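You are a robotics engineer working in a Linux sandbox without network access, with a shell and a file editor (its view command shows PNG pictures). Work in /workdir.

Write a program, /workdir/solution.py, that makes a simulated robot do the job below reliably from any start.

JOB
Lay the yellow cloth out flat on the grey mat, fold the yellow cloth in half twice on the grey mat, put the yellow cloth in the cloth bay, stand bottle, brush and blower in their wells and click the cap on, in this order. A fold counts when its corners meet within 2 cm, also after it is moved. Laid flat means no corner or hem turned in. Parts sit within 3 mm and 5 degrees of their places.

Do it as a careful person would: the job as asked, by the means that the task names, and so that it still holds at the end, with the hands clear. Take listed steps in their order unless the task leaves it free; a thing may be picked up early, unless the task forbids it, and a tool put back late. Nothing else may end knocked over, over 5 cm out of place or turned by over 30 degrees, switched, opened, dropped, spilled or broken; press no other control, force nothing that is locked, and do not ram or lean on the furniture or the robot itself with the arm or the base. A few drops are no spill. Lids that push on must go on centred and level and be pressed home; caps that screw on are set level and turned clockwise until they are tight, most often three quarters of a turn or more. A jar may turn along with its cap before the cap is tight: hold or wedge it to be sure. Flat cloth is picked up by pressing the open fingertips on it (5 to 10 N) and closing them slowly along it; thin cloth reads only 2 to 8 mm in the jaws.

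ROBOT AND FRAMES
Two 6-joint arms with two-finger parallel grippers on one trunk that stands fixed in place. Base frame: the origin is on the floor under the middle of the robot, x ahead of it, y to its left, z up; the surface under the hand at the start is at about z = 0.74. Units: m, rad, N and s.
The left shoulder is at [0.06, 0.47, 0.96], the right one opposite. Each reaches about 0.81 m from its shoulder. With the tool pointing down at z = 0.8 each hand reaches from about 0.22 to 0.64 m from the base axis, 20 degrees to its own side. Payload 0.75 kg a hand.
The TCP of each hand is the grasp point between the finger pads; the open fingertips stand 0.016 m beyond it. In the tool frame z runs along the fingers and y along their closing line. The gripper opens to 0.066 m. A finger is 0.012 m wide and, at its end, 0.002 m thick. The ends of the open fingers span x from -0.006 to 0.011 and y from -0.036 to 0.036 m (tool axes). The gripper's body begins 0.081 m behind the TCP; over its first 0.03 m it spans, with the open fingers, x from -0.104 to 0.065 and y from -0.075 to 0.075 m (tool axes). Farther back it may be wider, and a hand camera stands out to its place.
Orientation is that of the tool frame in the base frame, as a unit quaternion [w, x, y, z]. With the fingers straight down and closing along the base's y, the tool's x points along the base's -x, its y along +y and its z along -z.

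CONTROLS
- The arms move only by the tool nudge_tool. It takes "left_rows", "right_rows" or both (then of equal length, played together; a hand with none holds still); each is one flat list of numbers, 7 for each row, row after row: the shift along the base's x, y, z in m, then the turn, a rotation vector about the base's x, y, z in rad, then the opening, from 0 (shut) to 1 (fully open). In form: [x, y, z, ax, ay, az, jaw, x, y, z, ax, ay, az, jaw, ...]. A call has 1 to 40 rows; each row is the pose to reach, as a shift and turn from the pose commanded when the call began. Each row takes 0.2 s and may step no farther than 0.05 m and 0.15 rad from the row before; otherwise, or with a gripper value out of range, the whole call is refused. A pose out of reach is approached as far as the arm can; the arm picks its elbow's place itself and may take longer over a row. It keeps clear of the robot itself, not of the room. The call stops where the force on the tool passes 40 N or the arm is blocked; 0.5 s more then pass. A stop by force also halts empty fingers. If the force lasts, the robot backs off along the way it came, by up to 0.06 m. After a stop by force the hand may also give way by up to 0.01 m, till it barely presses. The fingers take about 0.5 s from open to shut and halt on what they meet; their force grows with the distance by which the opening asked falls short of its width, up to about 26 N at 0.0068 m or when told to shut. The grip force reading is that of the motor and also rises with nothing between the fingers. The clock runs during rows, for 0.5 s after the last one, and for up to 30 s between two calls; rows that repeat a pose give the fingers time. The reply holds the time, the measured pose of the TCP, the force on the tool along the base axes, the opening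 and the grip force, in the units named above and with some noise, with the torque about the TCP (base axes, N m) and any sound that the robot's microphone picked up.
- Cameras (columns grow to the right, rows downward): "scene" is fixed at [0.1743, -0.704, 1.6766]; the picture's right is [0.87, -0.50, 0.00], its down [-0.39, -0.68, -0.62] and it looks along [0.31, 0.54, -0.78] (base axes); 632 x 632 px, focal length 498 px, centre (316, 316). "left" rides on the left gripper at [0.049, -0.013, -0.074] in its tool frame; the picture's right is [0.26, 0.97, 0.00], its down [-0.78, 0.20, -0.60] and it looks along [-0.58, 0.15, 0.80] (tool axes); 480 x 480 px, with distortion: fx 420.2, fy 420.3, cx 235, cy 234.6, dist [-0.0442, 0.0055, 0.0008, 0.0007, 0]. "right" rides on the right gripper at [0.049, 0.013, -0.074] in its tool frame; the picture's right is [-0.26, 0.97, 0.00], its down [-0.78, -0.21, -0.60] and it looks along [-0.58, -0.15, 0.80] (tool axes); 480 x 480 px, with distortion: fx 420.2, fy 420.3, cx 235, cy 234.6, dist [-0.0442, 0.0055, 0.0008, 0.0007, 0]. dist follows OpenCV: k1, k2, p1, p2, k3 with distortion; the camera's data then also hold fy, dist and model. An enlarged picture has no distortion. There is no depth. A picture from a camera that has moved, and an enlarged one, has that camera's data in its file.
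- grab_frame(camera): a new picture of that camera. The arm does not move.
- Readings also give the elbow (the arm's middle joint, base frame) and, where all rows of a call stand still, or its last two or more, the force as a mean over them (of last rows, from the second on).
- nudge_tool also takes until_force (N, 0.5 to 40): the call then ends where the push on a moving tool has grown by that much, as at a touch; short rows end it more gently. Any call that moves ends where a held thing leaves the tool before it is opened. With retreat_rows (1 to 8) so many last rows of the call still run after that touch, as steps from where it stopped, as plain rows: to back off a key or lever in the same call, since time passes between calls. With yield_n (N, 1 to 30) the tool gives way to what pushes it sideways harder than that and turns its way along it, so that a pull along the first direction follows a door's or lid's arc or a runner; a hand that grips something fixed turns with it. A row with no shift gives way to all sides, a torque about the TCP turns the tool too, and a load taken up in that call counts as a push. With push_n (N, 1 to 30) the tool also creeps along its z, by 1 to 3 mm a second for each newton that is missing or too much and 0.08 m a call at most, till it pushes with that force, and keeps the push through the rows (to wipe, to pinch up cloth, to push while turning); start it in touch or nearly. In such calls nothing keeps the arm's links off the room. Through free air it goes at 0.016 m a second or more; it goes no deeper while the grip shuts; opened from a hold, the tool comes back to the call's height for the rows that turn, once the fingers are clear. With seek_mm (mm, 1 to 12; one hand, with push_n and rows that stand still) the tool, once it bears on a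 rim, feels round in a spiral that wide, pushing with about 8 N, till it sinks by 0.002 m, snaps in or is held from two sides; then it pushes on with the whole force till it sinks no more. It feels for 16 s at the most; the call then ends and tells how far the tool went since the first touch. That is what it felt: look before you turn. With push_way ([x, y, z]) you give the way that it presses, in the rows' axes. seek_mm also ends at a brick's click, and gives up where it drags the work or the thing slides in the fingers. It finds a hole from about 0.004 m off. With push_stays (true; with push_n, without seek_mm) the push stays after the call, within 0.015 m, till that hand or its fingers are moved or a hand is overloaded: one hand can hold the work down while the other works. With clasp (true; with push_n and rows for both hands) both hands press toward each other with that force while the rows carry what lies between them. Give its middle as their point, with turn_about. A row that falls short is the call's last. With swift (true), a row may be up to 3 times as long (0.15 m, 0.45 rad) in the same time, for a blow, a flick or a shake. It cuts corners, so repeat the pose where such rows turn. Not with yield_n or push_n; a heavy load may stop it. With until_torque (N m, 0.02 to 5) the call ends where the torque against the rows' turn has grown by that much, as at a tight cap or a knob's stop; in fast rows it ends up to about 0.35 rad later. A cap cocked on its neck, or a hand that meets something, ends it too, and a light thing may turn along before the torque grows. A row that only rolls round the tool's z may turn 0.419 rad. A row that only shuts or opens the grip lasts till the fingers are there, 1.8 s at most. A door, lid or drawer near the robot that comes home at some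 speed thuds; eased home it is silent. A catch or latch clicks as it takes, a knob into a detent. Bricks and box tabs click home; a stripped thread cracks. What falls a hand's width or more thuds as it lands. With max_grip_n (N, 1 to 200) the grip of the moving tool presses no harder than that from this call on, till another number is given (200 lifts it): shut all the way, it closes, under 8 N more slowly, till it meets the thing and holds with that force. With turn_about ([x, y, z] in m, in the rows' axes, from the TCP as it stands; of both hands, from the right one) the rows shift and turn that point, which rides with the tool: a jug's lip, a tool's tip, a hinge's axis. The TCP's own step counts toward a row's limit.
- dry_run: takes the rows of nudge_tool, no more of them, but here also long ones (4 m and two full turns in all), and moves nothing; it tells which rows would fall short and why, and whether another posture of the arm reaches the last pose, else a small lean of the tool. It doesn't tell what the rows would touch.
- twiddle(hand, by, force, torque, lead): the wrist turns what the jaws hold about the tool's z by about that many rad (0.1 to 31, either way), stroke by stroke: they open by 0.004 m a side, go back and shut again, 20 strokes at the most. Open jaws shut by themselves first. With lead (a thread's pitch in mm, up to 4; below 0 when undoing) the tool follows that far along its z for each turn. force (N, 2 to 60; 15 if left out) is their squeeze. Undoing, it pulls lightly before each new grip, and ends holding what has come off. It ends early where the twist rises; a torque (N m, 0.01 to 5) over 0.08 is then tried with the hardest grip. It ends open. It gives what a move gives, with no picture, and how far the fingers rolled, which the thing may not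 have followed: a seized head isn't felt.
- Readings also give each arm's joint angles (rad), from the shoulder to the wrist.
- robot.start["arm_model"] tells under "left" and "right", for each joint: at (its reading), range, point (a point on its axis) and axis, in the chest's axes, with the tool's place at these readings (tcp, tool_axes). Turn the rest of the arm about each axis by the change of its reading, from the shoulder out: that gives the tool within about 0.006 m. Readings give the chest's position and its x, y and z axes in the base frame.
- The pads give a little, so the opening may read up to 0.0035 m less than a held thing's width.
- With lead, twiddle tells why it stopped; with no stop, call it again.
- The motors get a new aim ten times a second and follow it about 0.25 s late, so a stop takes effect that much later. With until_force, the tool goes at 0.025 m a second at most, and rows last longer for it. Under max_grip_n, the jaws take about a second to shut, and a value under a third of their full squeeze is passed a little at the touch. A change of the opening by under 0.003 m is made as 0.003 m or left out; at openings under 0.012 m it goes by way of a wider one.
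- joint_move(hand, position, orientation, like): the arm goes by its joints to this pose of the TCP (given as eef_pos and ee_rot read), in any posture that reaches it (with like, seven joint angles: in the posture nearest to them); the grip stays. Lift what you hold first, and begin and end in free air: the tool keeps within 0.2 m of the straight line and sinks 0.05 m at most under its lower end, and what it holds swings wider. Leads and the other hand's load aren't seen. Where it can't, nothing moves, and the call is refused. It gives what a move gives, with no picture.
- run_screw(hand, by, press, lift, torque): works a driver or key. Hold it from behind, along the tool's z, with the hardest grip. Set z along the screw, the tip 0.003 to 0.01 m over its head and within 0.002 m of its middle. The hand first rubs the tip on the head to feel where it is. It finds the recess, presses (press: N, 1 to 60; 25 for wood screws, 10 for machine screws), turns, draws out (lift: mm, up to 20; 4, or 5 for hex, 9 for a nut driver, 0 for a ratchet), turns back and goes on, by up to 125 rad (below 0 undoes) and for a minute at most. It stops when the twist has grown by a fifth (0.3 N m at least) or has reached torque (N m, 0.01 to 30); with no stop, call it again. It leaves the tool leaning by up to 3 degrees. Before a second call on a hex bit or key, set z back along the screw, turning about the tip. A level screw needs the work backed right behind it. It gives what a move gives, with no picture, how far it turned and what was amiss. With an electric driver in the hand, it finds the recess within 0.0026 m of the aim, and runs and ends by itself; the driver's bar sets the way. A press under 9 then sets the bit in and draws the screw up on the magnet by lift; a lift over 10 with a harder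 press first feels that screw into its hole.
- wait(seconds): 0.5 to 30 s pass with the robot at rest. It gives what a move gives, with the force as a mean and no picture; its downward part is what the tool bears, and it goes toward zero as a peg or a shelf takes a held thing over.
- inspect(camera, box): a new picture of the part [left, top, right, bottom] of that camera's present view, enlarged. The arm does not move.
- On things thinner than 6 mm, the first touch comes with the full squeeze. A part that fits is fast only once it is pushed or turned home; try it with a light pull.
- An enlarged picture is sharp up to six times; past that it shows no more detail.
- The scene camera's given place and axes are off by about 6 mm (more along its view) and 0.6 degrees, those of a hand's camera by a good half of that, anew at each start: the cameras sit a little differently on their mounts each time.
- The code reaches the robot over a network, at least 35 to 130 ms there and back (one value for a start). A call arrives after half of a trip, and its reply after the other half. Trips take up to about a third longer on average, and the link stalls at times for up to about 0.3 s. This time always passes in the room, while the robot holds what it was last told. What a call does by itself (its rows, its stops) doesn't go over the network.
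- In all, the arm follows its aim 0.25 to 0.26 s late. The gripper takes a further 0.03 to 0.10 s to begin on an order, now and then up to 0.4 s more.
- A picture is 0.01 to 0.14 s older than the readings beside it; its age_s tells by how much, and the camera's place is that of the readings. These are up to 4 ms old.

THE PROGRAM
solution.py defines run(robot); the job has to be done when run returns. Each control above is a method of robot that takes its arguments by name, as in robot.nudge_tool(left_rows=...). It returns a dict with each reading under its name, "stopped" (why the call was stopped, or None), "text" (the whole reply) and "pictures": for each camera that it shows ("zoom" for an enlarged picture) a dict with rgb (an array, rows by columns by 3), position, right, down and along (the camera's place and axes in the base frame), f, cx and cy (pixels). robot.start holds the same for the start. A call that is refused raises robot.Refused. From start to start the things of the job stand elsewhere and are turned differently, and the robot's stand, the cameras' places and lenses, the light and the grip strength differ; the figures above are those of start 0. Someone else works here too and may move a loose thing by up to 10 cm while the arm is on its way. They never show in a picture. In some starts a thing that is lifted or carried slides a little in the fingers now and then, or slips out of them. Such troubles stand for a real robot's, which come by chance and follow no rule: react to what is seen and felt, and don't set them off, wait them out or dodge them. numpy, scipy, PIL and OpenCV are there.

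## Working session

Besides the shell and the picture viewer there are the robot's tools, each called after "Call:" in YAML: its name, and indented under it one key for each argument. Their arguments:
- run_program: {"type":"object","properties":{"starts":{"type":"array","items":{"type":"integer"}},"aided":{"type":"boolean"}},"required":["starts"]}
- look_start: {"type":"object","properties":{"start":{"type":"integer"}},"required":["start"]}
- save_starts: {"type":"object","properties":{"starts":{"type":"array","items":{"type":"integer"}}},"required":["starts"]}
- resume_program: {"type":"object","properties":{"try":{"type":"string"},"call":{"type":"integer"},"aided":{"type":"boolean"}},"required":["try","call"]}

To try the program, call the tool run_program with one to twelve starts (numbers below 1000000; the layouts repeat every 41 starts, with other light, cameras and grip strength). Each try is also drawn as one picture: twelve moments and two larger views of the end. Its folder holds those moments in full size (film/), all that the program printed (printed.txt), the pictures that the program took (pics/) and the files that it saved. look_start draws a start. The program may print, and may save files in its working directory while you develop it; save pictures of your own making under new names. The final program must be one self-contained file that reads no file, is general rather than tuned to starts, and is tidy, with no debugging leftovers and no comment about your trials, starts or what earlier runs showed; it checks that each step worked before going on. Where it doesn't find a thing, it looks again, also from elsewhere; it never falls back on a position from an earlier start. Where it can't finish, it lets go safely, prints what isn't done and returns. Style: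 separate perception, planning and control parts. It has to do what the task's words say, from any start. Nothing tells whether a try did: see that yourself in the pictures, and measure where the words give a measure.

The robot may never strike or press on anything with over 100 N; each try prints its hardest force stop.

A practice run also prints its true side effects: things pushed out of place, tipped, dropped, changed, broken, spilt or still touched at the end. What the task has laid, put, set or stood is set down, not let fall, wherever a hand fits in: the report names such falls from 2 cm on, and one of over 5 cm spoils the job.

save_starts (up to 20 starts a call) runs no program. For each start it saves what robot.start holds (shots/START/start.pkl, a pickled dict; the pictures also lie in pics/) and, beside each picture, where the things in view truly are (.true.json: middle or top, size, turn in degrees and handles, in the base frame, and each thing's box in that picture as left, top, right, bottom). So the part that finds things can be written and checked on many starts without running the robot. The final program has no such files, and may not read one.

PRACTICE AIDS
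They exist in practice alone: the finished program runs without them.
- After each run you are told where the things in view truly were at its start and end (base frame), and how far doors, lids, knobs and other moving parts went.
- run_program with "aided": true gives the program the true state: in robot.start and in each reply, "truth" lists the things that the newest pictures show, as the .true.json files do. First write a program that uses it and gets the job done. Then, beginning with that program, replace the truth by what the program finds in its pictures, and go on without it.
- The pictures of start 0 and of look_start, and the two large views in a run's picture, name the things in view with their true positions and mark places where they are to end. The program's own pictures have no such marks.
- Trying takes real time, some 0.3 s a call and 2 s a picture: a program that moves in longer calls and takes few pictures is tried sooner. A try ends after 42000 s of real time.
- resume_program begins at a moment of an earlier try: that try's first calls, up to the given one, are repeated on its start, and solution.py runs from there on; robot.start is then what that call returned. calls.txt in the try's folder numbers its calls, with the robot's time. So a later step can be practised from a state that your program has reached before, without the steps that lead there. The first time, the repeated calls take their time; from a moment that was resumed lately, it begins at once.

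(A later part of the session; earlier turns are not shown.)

View /tmp/a.png

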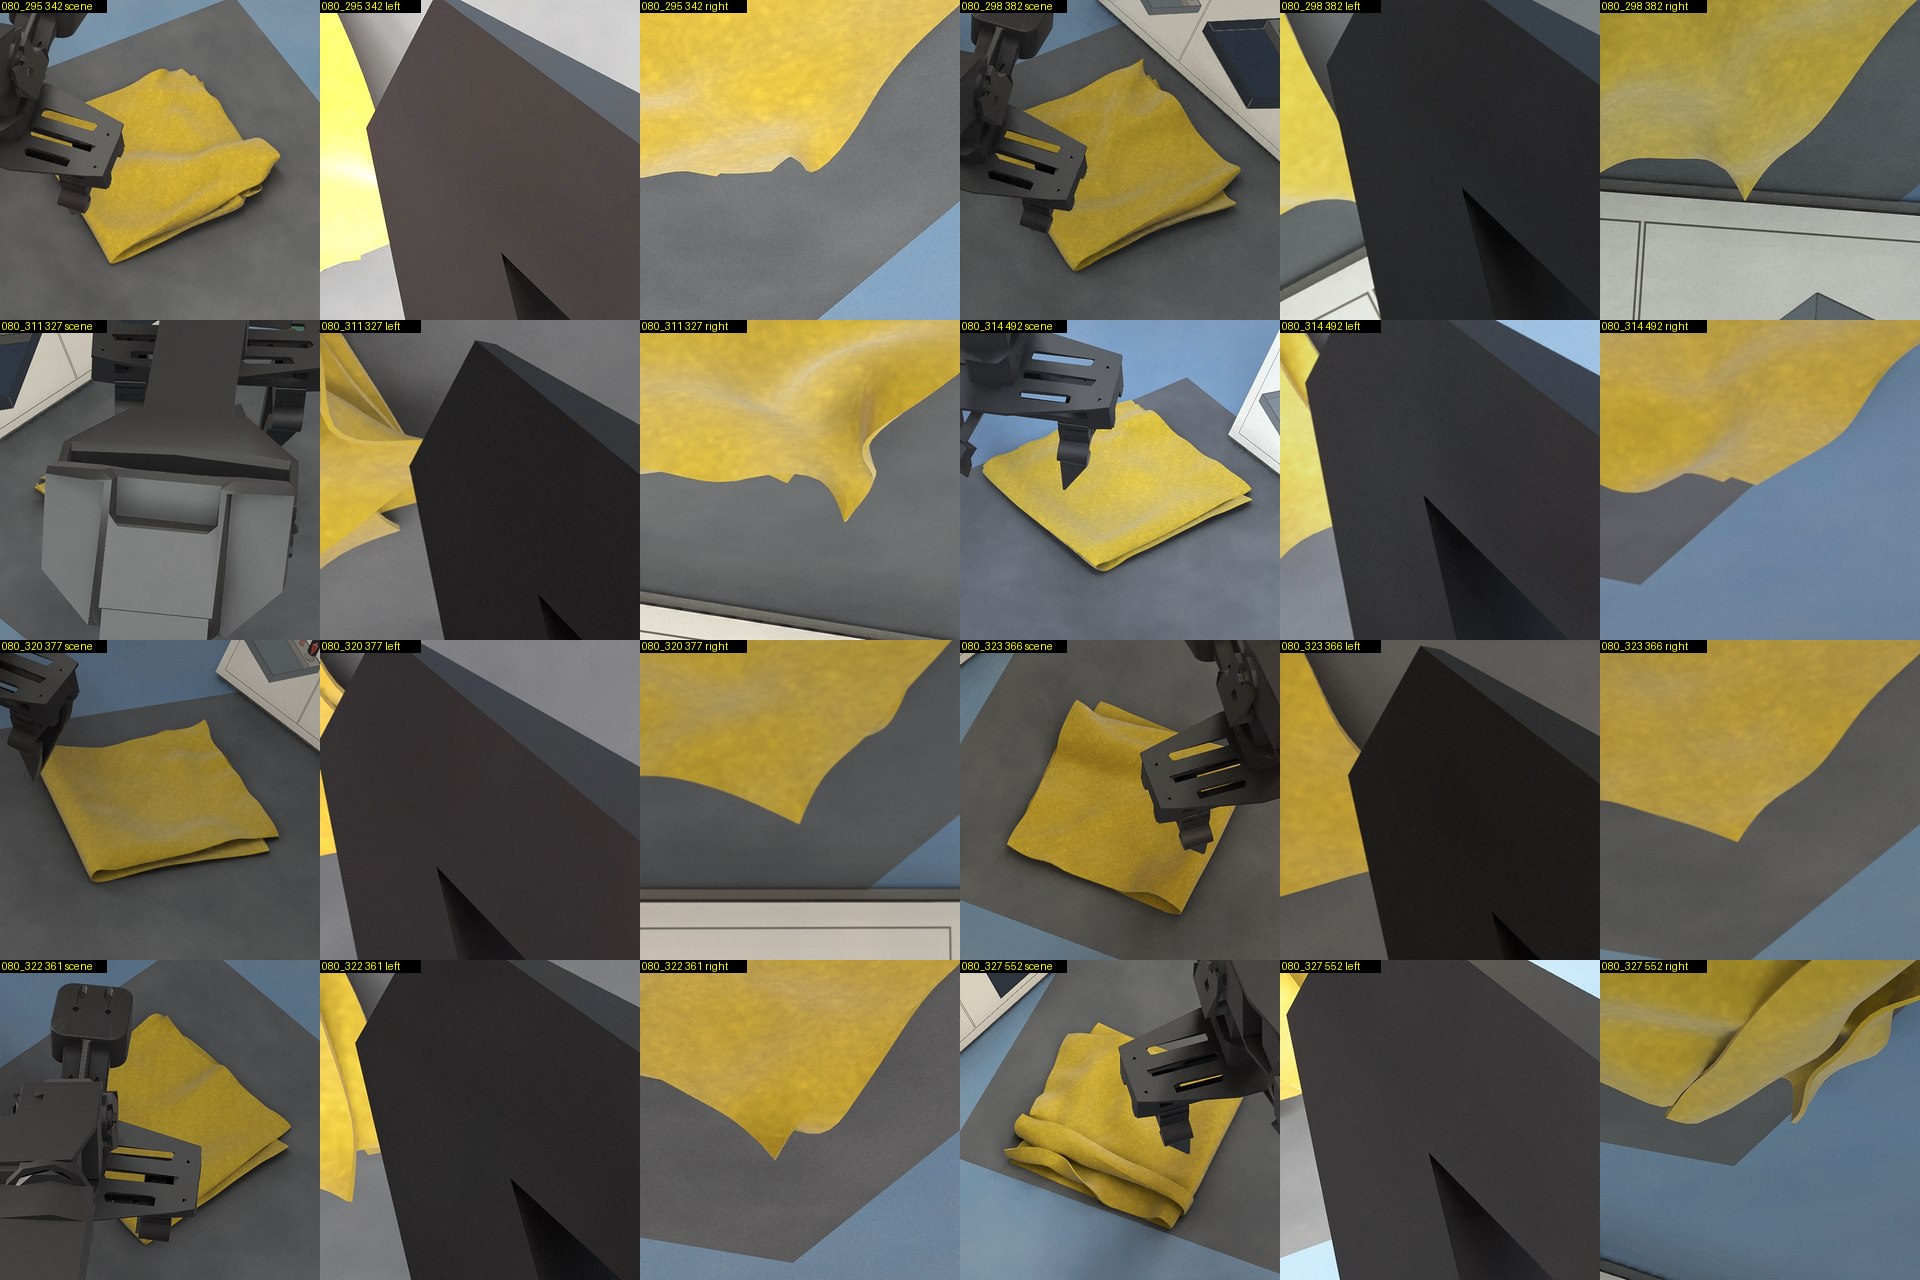

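```bash
cd /workdir; wc -l src/*.py; ls runs | tail -3; cat queue/all.py; ls queue
```

```text
    58 src/a_head.py
   187 src/b_kin.py
   458 src/c_calib.py
   230 src/d_cloth.py
   355 src/e_parts.py
   155 src/k_plan.py
   504 src/l_plan_cloth.py
   111 src/l_plan_parts.py
   234 src/m_control.py
   620 src/n_cloth.py
   281 src/o_parts.py
    52 src/p_survey.py
   100 src/q_job.py
  3345 total
080_start322
080_start323
080_start327
begin(660)
f1_trial()
full()
all.py
lay1.py
```

```bash
cd /workdir; cat src/l_plan_cloth.py
```

```text
# ======================================================================================================
# Planning: holding and laying the cloth
# ======================================================================================================
LEANS = np.array([LEVEL] + [size * heading(k * np.pi / 6) for size in np.arange(0.08, 1.15, 0.08) for k in range(12)])
STROKE_REACH = 0.675  # from a shoulder, of fingertips on the table


class Hold:
    """Where the fingertips are, the bearing that the hand faces, and the level vector that its fingers lean to."""

    def __init__(self, tip, facing, lean=LEVEL):
        self.tip, self.facing, self.lean = np.asarray(tip, float), facing, lean
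        turn = rot_exp(np.cross(lean, UP)) @ tool_turn(facing)
        self.pose = Pose(self.tip - turn @ TIP, turn)

    @staticmethod
    def of(hand, pose):
        level = at_height(pose.r[:, 2], 0)
        lean = unit(level) * np.arctan2(norm(level), -pose.r[2, 2])
        home = bearing(pose.p - SHOULDER[hand])
        facing = bearing(-rot_exp(np.cross(UP, lean)) @ pose.r[:, 0])
        return Hold(pose(TIP), home + wrap(facing - home), lean)

    def at(self, tip, lean=None):
        return Hold(tip, self.facing, self.lean if lean is None else lean)

    def towards(self, other, t):
        return Hold(*(a + t * (b - a) for a, b in zip((self.tip, self.facing, self.lean), (other.tip, other.facing, other.lean))))


def plan_pinch(room, hand, point, facing, slop=0.0, turn=0.0, joints=None, both_ways=True):
    """A hold with both fingertips level at the point, and its cost; None if there is none.

    The hand faces `facing` or its opposite within `slop`, and must be able to turn by `turn` afterwards."""
    home, options = bearing(point - SHOULDER[hand]), []
    for flip in (0, np.pi) if both_ways else (0,):
        for off in 0.15 * np.arange(-int(slop / 0.15), int(slop / 0.15) + 1):
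            roll = wrap(facing + flip + off - home)
            twist = 0.12 * (abs(roll) + abs(roll + turn)) + 2 * max(0, abs(roll) - 2.2, abs(roll + turn) - 2.2)
            options += [(2 * abs(off) + abs(tilt) + twist, home + roll, tilt) for tilt in np.arange(-0.6, 0.85, 0.1)]
    for cost, facing, tilt in sorted(options):
        hold = Hold(point, facing, tilt * heading(facing))
        if all(room.admits(hand, pose, 0.045, 0.008, joints) is not None for pose in (hold.pose, hover_over(hold))):
            return hold, cost
    return None


def hover_over(hold):
    return hold.pose.shifted(-0.05 * hold.pose.r[:, 2])


def plan_tip_pinch(room, hand, tip, turn=0.0, joints=None):
    """Pinch a tip from its two sides: a ridge that runs out to a corner does not curl it."""
    return plan_pinch(room, hand, tip.point - tip.depth * tip.out, bearing(tip.out), 0.95, turn, joints)


def plan_fold_pinches(room, points, turn, flips=(0, np.pi)):
    """Holds at two points that close across the line between them, leaned apart as far as the arms need."""
    inward = {hand: SIDE[hand] * unit(points["left"] - points["right"]) for hand in HANDS}
    options = {hand: [] for hand in HANDS}
    for hand, point in points.items():
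        home = bearing(point - SHOULDER[hand])
        for roll in (wrap(bearing(inward[hand]) + flip - home) for flip in flips):
            twist = 0.12 * (abs(roll) + abs(roll + turn)) + 2 * max(0, abs(roll) - 2.4, abs(roll + turn) - 2.2)
            for lean in np.arange(-0.2, 0.95, 0.1):
                hold = Hold(point, home + roll, lean * inward[hand])
                ends = [room.admits(hand, pose, 0.04, 0.008) for pose in (hold.pose, hover_over(hold))]
                if all(q is not None for q in ends):
                    options[hand].append((twist + (2 if hand == "left" else 1) * (abs(lean) + lean ** 2), hold, ends[0]))
    for left, right in sorted(product(*options.values()), key=lambda pair: pair[0][0] + pair[1][0]):
        if room.arms_apart({"left": left[2], "right": right[2]}) >= ARM_GAP + 0.015:
            return {"left": left[1], "right": right[1]}
    raise Failed("the cloth is out of reach")


def fold_holds(pinches, middle, way):
    """The two holds on a fold, moved together so that they lead it along `way` with their middle at a point."""
    line = pinches["left"].tip - pinches["right"].tip
    turn = wrap(bearing(np.cross(way, UP)) - bearing(line))
    return {hand: Hold(middle - SIDE[hand] * 0.503 * rot_z(turn) @ line, hold.facing + turn) for hand, hold in pinches.items()}


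def clear_hold(room, hand, hold, last=LEVEL, joints=None):
    """The hold, leaned no more than reach and clearance need; with the added lean and the joint readings."""
    for extra in LEANS[np.argsort(norm(LEANS) + 0.5 * norm(LEANS - last))]:
        leaned = hold.at(hold.tip, hold.lean + extra)
        q = room.admits(hand, leaned.pose, 0.022, 0.008, joints)
        if q is not None:
            return leaned, extra, q
    raise Failed(f"the {hand} hand cannot hold the cloth there")


def blend(first, last, t):
    """Holds on the way between two stages; two hands swing round their middle."""
    holds = {hand: first[hand].towards(hold, t) for hand, hold in last.items()}
    if len(holds) == 1:
        return holds
    a, b, now = (at_height(stage["left"].tip - stage["right"].tip, 0) for stage in (first, last, holds))
    line = heading(bearing(a) + t * wrap(bearing(b) - bearing(a))) * ((1 - t) * norm(a) + t * norm(b))
    return {hand: hold.at(hold.tip - SIDE[hand] * (line - now) / 2) for hand, hold in holds.items()}


def plan_carry(room, joints, stages):
    """Poses that take the hands from their joint readings through stages of holds."""
    last = {hand: Hold.of(hand, room.calibration.arm[hand].tool(joints[hand])) for hand in stages[0]}
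    poses, extras = {hand: [] for hand in last}, {hand: LEVEL for hand in last}
    for stage in stages:
        steps = 1 + int(max(max(norm(hold.tip - last[hand].tip) / 0.04, abs(hold.facing - last[hand].facing) / 0.25)
                            for hand, hold in stage.items()))
        for t in np.arange(1, steps + 1) / steps:
            holds = blend(last, stage, t)
            middle = np.mean([hold.tip for hold in holds.values()], 0)
            for apart in np.arange(0, 0.9, 0.12):
                found = {hand: clear_hold(room, hand, hold.at(hold.tip, hold.lean + apart * unit(at_height(middle - hold.tip, 0))),
                                          extras[hand], joints if len(holds) == 1 else None) for hand, hold in holds.items()}
                if len(holds) == 1 or room.arms_apart({hand: found[hand][2] for hand in HANDS}) >= ARM_GAP:
                    break
            for hand, (hold, extras[hand], _) in found.items():
                poses[hand].append(hold.pose)
        last = stage
    return poses


def lay_stages(ends, way, length, travel, trail, fullness=1.6):
    """Stages that lay cloth, hanging `length` below the fingertips, along `way` and keep it taut meanwhile.

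    Towards the end the fingers lean back at the cloth by `trail`."""
    angles = np.linspace(0, np.pi / 2, 9)
    curve = [(0.0, 1 + 0.03 / length)] + [(0.06 + 0.94 * np.sin(a) ** (2 / fullness), abs(np.cos(a)) ** (2 / fullness)) for a in angles]
    return [{hand: end.at(end.tip - travel * (1 - along) * way + high * length * UP, end.lean - trail * max(0, 1 - high) * way)
             for hand, end in ends.items()} for along, high in curve]


def can_hold(room, holds):
    try:
        return all(clear_hold(room, hand, hold) for hand, hold in holds.items())
    except Failed:
        return False


def edge_turn(tips):
    """The turn that brings the edge between the hands' tips across the robot."""
    return wrap(np.pi / 2 - bearing(tips["left"].point - tips["right"].point))


def freshness(tip, worn, turned=False):
    """Corners that were just held are pleated, or folded if the cloth was turned over, and better left to hang."""
    return 1.0 if all(norm(tip.point - point) > 0.06 for point in worn) else 0.3 if turned else 0.75 if tip.square else 0.45


def edge_candidates(outline, worn, turned):
    """Pairs of tips, each with how likely they end one edge of the cloth and are good to hold."""
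    pairs = []
    for a, b in permutations(outline.tips, 2):
        edge, span = outline.between(a, b), norm(b.point - a.point)
        if (0.23 if outline.area < 0.45 * CLOTH_SIDE ** 2 else 0.17) < span < 0.345 and len(edge) * outline.CELL < 1.5 * span:
            bulge = np.abs((edge - a.point) @ np.cross(unit(b.point - a.point), UP)).max()
            ends = np.prod([tip.score * (1 + 0.3 * tip.square) * freshness(tip, worn, turned) for tip in (a, b)])
            pairs.append((ends * np.clip((span - 0.05) / 0.24, 0, 1) * np.exp(-(bulge / 0.055) ** 2), a, b))
    return [pair for pair in pairs if pair[0] > 0.07]


def first_corner(room, outline, worn):
    """The hand and the tip to draw a heap out by. Of an untouched heap, the tip that sticks out most at its near side."""
    options = []
    for tip, hand in product(outline.tips, HANDS):
        plan = plan_tip_pinch(room, hand, tip)
        if plan and worn:
            options.append((tip.score * freshness(tip, worn) * np.exp(-0.3 * plan[1]) * (1.3 if hand == "right" else 1), hand, tip))
        elif plan:
            sticks_out = (tip.point - outline.centre) @ heading(2.8)
            options.append((np.sqrt(tip.score) * np.exp(sticks_out / 0.04) * (1.3 if hand == "left" else 1), hand, tip))
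    if not options:
        raise Failed("no corner of the cloth is in reach")
    return max(options, key=lambda option: option[0])[1:]


def second_corner(room, outline, held, joints, hung):
    """The tip for the left hand, while the right holds cloth that trails from it; or None.

    The end of the near hem is preferred. Once the cloth has hung, its farthest point is a corner for certain."""
    held, options = at_height(held, TABLE), []
    farthest = outline.tip_near(outline.points[norm(outline.points - held).argmax()])
    for tip in outline.tips + [farthest] if hung else [outline.tip_towards(heading(2.65))]:
        apart = norm(tip.point - held)
        plan = apart > 0.13 and plan_tip_pinch(room, "left", tip, 0.0, joints)
        if plan:
            worth = np.sqrt(tip.score) * np.exp(-(max(0, apart - 0.27) / 0.06) ** 2) * np.interp((tip.point - held)[0], [0.04, 0.12], [1, 0.35])
            options.append(((max(worth, 0.55) if tip is farthest or not hung else worth) * np.exp(-0.3 * plan[1]), tip))
    return max((option for option in options if option[0] > 0.03), key=lambda option: option[0], default=(0, None))[1]


def apex_candidates(outline, ends):
    """With two opposite corners lying at `ends`: each of them with the point that lies farthest off their line."""
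    offsets = (outline.points - ends[0]) @ np.cross(unit(ends[1] - ends[0]), UP)
    ends = [outline.tip_near(end) for end in ends]
    apexes = [outline.tip_near(outline.points[k]) for k in (offsets.argmin(), offsets.argmax()) if abs(offsets[k]) > 0.06]
    return [(abs(offsets[apex.index]) * (0.5 + apex.score) * (0.5 + end.score), apex, end)
            for apex in apexes for end in ends if 0.15 < norm(apex.point - end.point) < 0.345]


def leads_ahead(left, right, centre):
    """Whether the edge between two points is the cloth's far one, once it is turned across the robot."""
    return np.cross(left - right, centre - right)[2] > 0


def choose_pair(room, candidates, centre):
    """The best of the pairs of tips that the hands can take, by hand; or None. A near edge gives the longer lays."""
    best = (0.0, None)
    for quality, a, b in sorted(candidates, key=lambda pair: -pair[0]):
        for tips in ({"left": a, "right": b}, {"left": b, "right": a}):
            turn = edge_turn(tips)
            worth = quality * (0.62 if leads_ahead(tips["left"].point, tips["right"].point, centre) else 1)
            if abs(turn) < 2.0 and worth > best[0]:
                plans = [plan_tip_pinch(room, hand, tip, turn) for hand, tip in tips.items()]
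                if None not in plans and room.arms_apart({hand: room.calibration.arm[hand].joints(plan[0].pose)
                                                          for hand, plan in zip(tips, plans)}) > ARM_GAP:
                    value = worth * np.exp(-0.12 * (abs(turn) + plans[0][1] + plans[1][1]))
                    best = max(best, (value, tips), key=lambda option: option[0])
    return best[1]


def side_candidates(outline, square, worn, turned):
    """The ends of each side of a cloth that lies about square, with how good they are to hold."""
    tips = [outline.tip_near(outline.points[norm(outline.points - corner).argmin()]) for corner in square.corners]
    worth = [np.exp(-norm(tip.point - corner) / 0.03 - min(lack, 0.025) / 0.03) * freshness(tip, worn, turned)
             for tip, corner, lack in zip(tips, square.corners, square.lack[::16])]
    return [(worth[k - 1] * worth[k], tips[k - 1], tips[k]) for k in range(4)]


def plan_stroke(room, hand, points, lean=LEVEL, turn=0.0):
    """Holds for the shut fingertips at the points of a stroke, leaned about as asked and turning on the way; or None."""
    home, holds = bearing(points[0] - SHOULDER[hand]), []
    facings = home + wrap(bearing(points[-1] - points[0]) + np.pi / 2 - home, np.pi) + turn * np.linspace(-0.5, 0.5, len(points))
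    order = 1 if norm(points[0] - SHOULDER[hand]) > norm(points[-1] - SHOULDER[hand]) else -1  # the far end first
    for point, facing in list(zip(points, facings))[::order]:
        options = (Hold(point, facing, other) for other in lean + LEANS[norm(LEANS + lean) < 0.9])
        holds.append(next((hold for hold in options if all(room.admits(hand, pose, 0.0, 0.005) is not None
                                                           for pose in (hold.pose, hover_over(hold)))), None))
        if holds[-1] is None:
            return None
        lean = holds[-1].lean
    return holds[::order]


def plan_strokes(room, choices, turn=0.0):
    """For each hand, the stroke through the first of its lists of points that it reaches."""
    strokes = {hand: next(filter(None, (plan_stroke(room, hand, points, LEVEL, turn) for points in lists)), None)
               for hand, lists in choices.items()}
    if None in strokes.values() or any(room.arms_apart({hand: room.calibration.arm[hand].joints(hold.pose)
                                                        for hand, hold in zip(strokes, holds)}) < ARM_GAP for holds in zip(*strokes.values())):
        raise Failed("the cloth is out of reach")
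    return strokes


def plan_pin(room, hand, points, leaning):
    """A hold for the shut fingertips to keep the cloth down with, at the first of the points in reach; or None."""
    strokes = (plan_stroke(room, hand, [point, point + 1e-4 * LEFTWARD], leaning) for point in points)
    return next((stroke[0] for stroke in strokes if stroke), None)


def stroke_start(outline, square, corner):
    """Where a fingertip has a firm hold on the cloth beside a corner."""
    return outline.points[norm(outline.points - square.corners[corner]).argmin()] - 0.028 * square.outward(16 * corner)


def plan_drag(room, outline, square, middle):
    """Strokes beside the two leading corners that draw the cloth ahead or back, until it lies squared up at `middle`."""
    mat, way, choices = room.calibration.mat, np.sign((middle - square.pose.p)[0]), {}
    for hand, corner in zip(HANDS, (2, 1) if way > 0 else (3, 0)):
        start = stroke_start(outline, square, corner)
        end = middle + mat.r @ ([way * CLOTH_SIDE / 2, -SIDE[hand] * (CLOTH_SIDE / 2 + 0.001), 0] + square.pose.r.T @ (start - square.corners[corner]))
        choices[hand] = [np.array([start, end]) - way * inset * AHEAD for inset in np.arange(0, 0.06, 0.006)]
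    return plan_strokes(room, choices)


def plan_swing(room, outline, edge):
    """Strokes that turn the cloth, by a quarter turn at most, so that the side at the point `edge` faces the robot.

    Gives also the motion of the cloth, which ends where both hands reach it."""
    mat, centre = room.calibration.mat, Pose(at_height(outline.centre, TABLE), np.eye(3))
    turn = np.clip(wrap(np.pi - bearing(edge - centre.p)), -np.pi / 2, np.pi / 2)
    shift = np.array([min(mat.p[0] - 0.005, room_ahead(room, (-0.2, 0.2), 0.21)), -0.03, TABLE]) - centre.p
    motions = [Pose(centre.p + t * shift, rot_z(t * turn)) @ centre.inv() for t in np.linspace(0, 1, 6)]
    inner, choices = outline.inner(0.02), {}
    for hand in HANDS:
        outward = inner @ heading(-SIDE[hand] * np.pi / 2 - turn / 2)
        outmost = inner[(outward - 5 * np.maximum(0, norm((inner - SHOULDER[hand])[:, :2]) - STROKE_REACH)).argmax()]
        arcs = (np.array([motion(outmost + share * (centre.p - outmost)) for motion in motions]) for share in np.arange(0, 0.6, 0.08))
        choices[hand] = [arc for arc in arcs if arc[:, 0].min() > mat.p[0] - MAT_HALF]
    return plan_strokes(room, choices, turn), motions[-1]


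def plan_sweep(room, square, place):
    """A hand and its holds, open along the diagonal, from behind a corner that is turned in to its tip; or None."""
    corner, out = square.rim[place], square.outward(place)
    length = np.clip(2 * square.lack[place] + 0.016, 0.052, 0.1)
    for hand, inset in product(HANDS if corner[1] > square.pose.p[1] else HANDS[::-1], (0.03, 0.036)):
        plan = plan_pinch(room, hand, corner - inset * out, bearing(out) + np.pi / 2, 0.3)
        if plan:
            first = plan[0].at(plan[0].tip - length * out)
            if all(room.admits(hand, pose, 0.035, 0.008) is not None for pose in (first.pose, hover_over(first))):
                return hand, first, plan[0]
    return None


def plan_unskew(room, outline, square, skew):
    """Strokes that draw two opposite corners apart, so far as to take this much skew out of the cloth."""
    length, choices = CLOTH_SIDE * abs(skew) / np.sqrt(8), {}
    for hand, corner in zip(HANDS, (3, 1) if skew > 0 else (2, 0)):
        start, out = stroke_start(outline, square, corner), square.outward(16 * corner)
        choices[hand] = [np.array([start, start + length * out]) - inset * AHEAD for inset in np.arange(0, 0.08, 0.008)]
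    return plan_strokes(room, choices)


def plan_strip_drag(room, strip):
    """Strokes at both ends of the strip that draw it to its place; None if it lies near enough to that."""
    lies = Pose(strip.centre, np.column_stack([strip.ahead, strip.across, UP]))
    place = Pose(strip_place(room) + 0.0625 * LEFTWARD, np.eye(3))
    if max(norm(lies(end) - place(end)) for end in np.outer([-0.15, 0.15], AHEAD)) < 0.03:
        return None
    side = np.sign((place.p - lies.p)[1])
    return plan_strokes(room, {hand: [[frame([SIDE[hand] * 0.125, side * out, 0]) for frame in (lies, place)] for out in (0.05, 0.025, 0.0)]
                               for hand in HANDS})


class Clamp:
    """A hand that comes from the side, for a grip on the cloth's two faces.

    The fingers lean by `lean` to the bearing `azimuth`; with `roll` at a quarter turn, one is over the other."""

    def __init__(self, tip, azimuth, lean, roll):
        self.tip, self.azimuth, self.lean, self.roll = tip, azimuth, lean, roll
        self.pose = Hold(tip, azimuth + roll, lean * heading(azimuth)).pose

    @staticmethod
    def of(hand, pose):
        hold = Hold.of(hand, pose)
        return Clamp(hold.tip, bearing(hold.lean), norm(hold.lean), wrap(hold.facing - bearing(hold.lean)))


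class Scoop:
    """The way of a clamp's lower fingertip in under an edge, near the end of a strip that runs along `way`."""

    def __init__(self, edge, inward, way, opening, depth, lean=0.8, slant=0.15):
        self.edge, self.inward, self.way, self.opening, self.depth = edge, inward, way, opening, depth
        self.lean, self.slant, self.along = lean, slant, np.cos(slant) * inward - np.sin(slant) * way

    def pose(self, depth, height):
        """With the lower fingertip so far inside the edge, and so high over the table."""
        upper = np.cos(self.lean) * self.along + np.sin(self.lean) * UP
        tip = at_height(self.edge + depth * self.inward, TABLE + height) + (self.opening / 2 + 0.002) * upper
        return Clamp(tip, bearing(self.along), self.lean, np.sign(np.cross(self.inward, self.way)[2]) * np.pi / 2).pose

    @property
    def hover(self):
        return self.pose(-0.025, 0.035)


def plan_scoop(room, hand, *place):
    """The scoop with the first lean and slant that the arm can make."""
    for slant, lean in product((0.15, 0.0, 0.3, -0.15, -0.3), (0.8, 0.7)):
        scoop = Scoop(*place, lean, slant)
        if all(room.admits(hand, pose, scoop.opening, 0.0) is not None
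               for pose in (scoop.pose(-0.016, 0.003), scoop.pose(scoop.depth, 0.003), scoop.hover)):
            return scoop
    raise Failed("the cloth's edge is out of reach")


def plan_lean_over(room, hand, tip, scoop):
    """The pose of a clamp like that of a scoop, with its fingertips at a point; leaned as far as the arm can."""
    for lean, slant in product((0.8, 0.7, 0.6), (0.0, 0.15, -0.15, 0.3, -0.3)):
        pose = Clamp(tip, bearing(np.cos(slant) * scoop.inward - np.sin(slant) * scoop.way), lean,
                     np.sign(np.cross(scoop.inward, scoop.way)[2]) * np.pi / 2).pose
        if room.admits(hand, pose, 0.004, 0.0) is not None:
            return pose
    raise Failed("the cloth's edge is out of reach")


def flip_poses(first, last, count=16):
    """Poses on a high arc from one clamp to another, rolling over on the way."""
    poses = []
    for t in np.arange(1, count + 1) / count:
        cosine, sine = np.cos(np.pi * t), abs(np.sin(np.pi * t))
        along, high = 0.5 - 0.5 * np.sign(cosine) * abs(cosine) ** 1.54, sine ** 1.54
        rolled = 0.5 + 0.5 * np.sign(2 * t - 1) * abs(2 * t - 1) ** 1.3
        poses.append(Clamp(first.tip + along * (last.tip - first.tip) + (0.5 * high * norm(last.tip - first.tip) + 0.006 * sine) * UP,
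                           first.azimuth + along * wrap(last.azimuth - first.azimuth),
                           first.lean + t * (last.lean - first.lean) + 0.3 * high, first.roll + rolled * (last.roll - first.roll)).pose)
    return poses


def plan_flip(room, hand, q, tip, scoop):
    """Poses that take a clamp from the joint readings q to `tip` and turn it over, as fully as the arm can; or None."""
    arm = room.calibration.arm[hand]
    first = Clamp.of(hand, arm.tool(q))
    options = product(np.arange(-0.1, 0.75, 0.1), (0.75, 0.85, 0.95, 1.05), np.arange(0, 0.75, 0.1))
    for slant, lean, short in sorted(options, key=lambda how: abs(how[0] - scoop.slant) + 0.5 * abs(how[1] - 0.85) + 0.8 * how[2]):
        last = Clamp(tip, bearing(np.cos(slant) * scoop.inward + np.sin(slant) * scoop.way), lean,
                     first.roll + np.sign(first.roll) * (np.pi - short))
        end = arm.joints(last.pose)
        if end is None or abs(end[5]) > 2.85 or arm.joints(last.pose.shifted(0.015 * unit(at_height(tip - SHOULDER[hand], 0)))) is None:
            continue
        if room.clearance(hand, end, 0.02) > 0.003:
            poses = flip_poses(first, last)
            path = straight_path(arm, q, poses)
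            if path is not None and min(room.clearance(hand, step, 0.003) for step in path[::2]) > 0:
                return poses
    return None


def plan_flips(room, joints, scoops, goal):
    """Poses that turn both clamps over, the left one to a goal; and how far the strip must first be drawn back for that."""
    arms, way, across = room.calibration.arm, scoops["right"].way, scoops["right"].inward
    tools = {hand: arms[hand].tool(joints[hand]) for hand in HANDS}
    line = tools["right"](TIP) - tools["left"](TIP)
    tips = {"left": at_height(goal, TABLE + 0.014),
            "right": at_height(goal + (line @ across + 0.002) * across - (line @ way) * way, TABLE + 0.022)}
    for back in np.arange(0, 0.04, 0.012):
        starts = {hand: arms[hand].joints(tools[hand].shifted(-back * way), joints[hand]) for hand in HANDS}
        flips = {hand: q is not None and plan_flip(room, hand, q, tips[hand] - back * way, scoops[hand]) for hand, q in starts.items()}
        if all(flips.values()):
            return back, flips
    raise Failed("the strip's far end is out of reach")


def plan_edge_pinch(room, hand, edge, inward, opening):
    """A hold with one fingertip on the table before a thick edge, and the other on top of the cloth."""
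    home = bearing(edge - SHOULDER[hand])
    facing = home + wrap(bearing(inward) + np.pi / 2 - home, np.pi)
    for tilt in sorted(np.arange(-0.5, 0.7, 0.1), key=abs):
        hold = Hold(edge + (opening / 2 - 0.008) * inward + 0.003 * UP, facing, (0.02 + 0.006 / opening) * inward + tilt * heading(facing))
        if all(room.admits(hand, pose, opening, 0.005) is not None for pose in (hold.pose.shifted(0.03 * inward), hover_over(hold), hold.pose)):
            return hold
    raise Failed("the cloth's edge is out of reach")


def room_ahead(room, ys, gap):
    """How far ahead cloth may come at these places across the robot, with a gap to the leaflet."""
    normal, foot = room.leaflet.r[:, 0], room.leaflet.p
    return min(foot[0] - (gap + (y - foot[1]) * normal[1]) / normal[0] for y in ys)


def cloth_place(room, way):
    """The farthest (way 1) or nearest (-1) place for the flat cloth's middle: on the mat, and where both hands reach."""
    mat = room.calibration.mat
    y = mat.p[1] + np.clip(0.3 * (-0.055 - mat.p[1]), -0.022, 0.022)
    reached = SHOULDER["left"][0] + np.sqrt(0.69 ** 2 - (SHOULDER["left"][1] - y - CLOTH_SIDE / 2 + 0.02) ** 2) + 0.03
    far = min(mat.p[0] + 0.03, max(mat.p[0] - 0.022, reached - CLOTH_SIDE / 2),
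              room_ahead(room, y + CLOTH_SIDE / 2 * np.array([1, -1]), 0.018) - CLOTH_SIDE / 2)
    return np.array([max(far, mat.p[0] - 0.029) if way > 0 else mat.p[0] - 0.034, y, TABLE])


def lay_places(room, way, last):
    """Where the middle between the hands may end a lay along `way`, with the length of their way there; the best first.

    Only a lay that may be the `last` needs to end on the mat."""
    mat = room.calibration.mat
    if way[0] < 0:
        y, x = cloth_place(room, -1)[1] if last else -0.02, max(mat.p[0] - 0.185, 0.258)
        return [(np.array([x, y, 0]), min(0.34, room_ahead(room, (y - 0.15, y + 0.15), 0.01) - x))]
    y = np.clip(-0.04, mat.p[1] - 0.03, mat.p[1] + 0.045)
    return [(np.array([x, y, 0]), x - 0.262) for x in min(0.605, room_ahead(room, (y - 0.15, y + 0.15), 0.04)) - np.arange(0, 0.08, 0.015)]


def draw_goal(room, square, way, length):
    """Where to draw the cloth to; for a draw of this length back towards the robot it may leave the mat."""
    goal = cloth_place(room, way)
    if way < 0:
        goal[0] = max(min(goal[0], square.pose.p[0] - length), goal[0] - 0.028, 0.392)
    return goal


def strip_place(room):
    """Where the middle of the first fold is to lie, for the strip to be on the mat and both its ends in reach."""
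    mat = room.calibration.mat
    y = min(-0.125, mat.p[1] + 0.048)
    x = min(0.44, room_ahead(room, (y, y + CLOTH_SIDE / 2), 0.035) - CLOTH_SIDE / 2)
    return np.array([max(x, mat.p[0] - 0.04, 0.405), y, TABLE])


def plan_shake(room, sheet, corner):
    """A hold for the right hand on top of folded cloth, as near to one of its corners as it can come."""
    inward = unit(sheet.centre - sheet.corners[corner])
    for inset in np.arange(0.035, 0.16, 0.01):
        point = sheet.corners[corner] + inset * inward
        in_bay = np.abs(room.case.inv()(point)[:2]).max() < BAY_HALF
        plan = plan_pinch(room, "right", at_height(point, (BAY_FLOOR if in_bay else TABLE) + 0.002), bearing(inward), 1.6)
        if plan:
            return plan[0]
    raise Failed("the cloth is out of reach")


def stow_stages(room, hold):
    """Stages that draw the folded cloth, closed corner first, over the case's wall and turn it square in the bay.

    Its closed edges meet the wall at a slant and ride up on it, and its open edges trail."""
    case = room.case
    start, passed = case.inv()(hold.tip), (max(room.leaflet.p[1] - LEAFLET_HALF, case.p[1] + BAY_HALF), hold.tip[1] + 0.1)
    far = np.clip(room_ahead(room, passed, 0.125) - case.p[0], 0.02, 0.055)
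    way = [(0.45 * start[0] + 0.55 * far, 0.7 * start[1] + 0.042, -0.015, 1.3, 0.8), (far, 0.37 * start[1] + 0.088, -0.005, 1.7, 0.8),
           (far, 0.14, 0.012, 1.6, 0.75), (0.5 * far + 0.025, 0.06, 0.012, 1.5, 0.7), (0.012, 0.001, 0.008, 1.0, 0.6), (-0.051, -0.052, -0.012, 0.8, 0.4)]
    yaw, roll = bearing(case.r[:, 0]), hold.facing - bearing(hold.lean)
    return [{"right": Hold(case([x, y, CASE_TOP + z]), yaw + azimuth + roll, lean * heading(yaw + azimuth))} for x, y, z, azimuth, lean in way]
```

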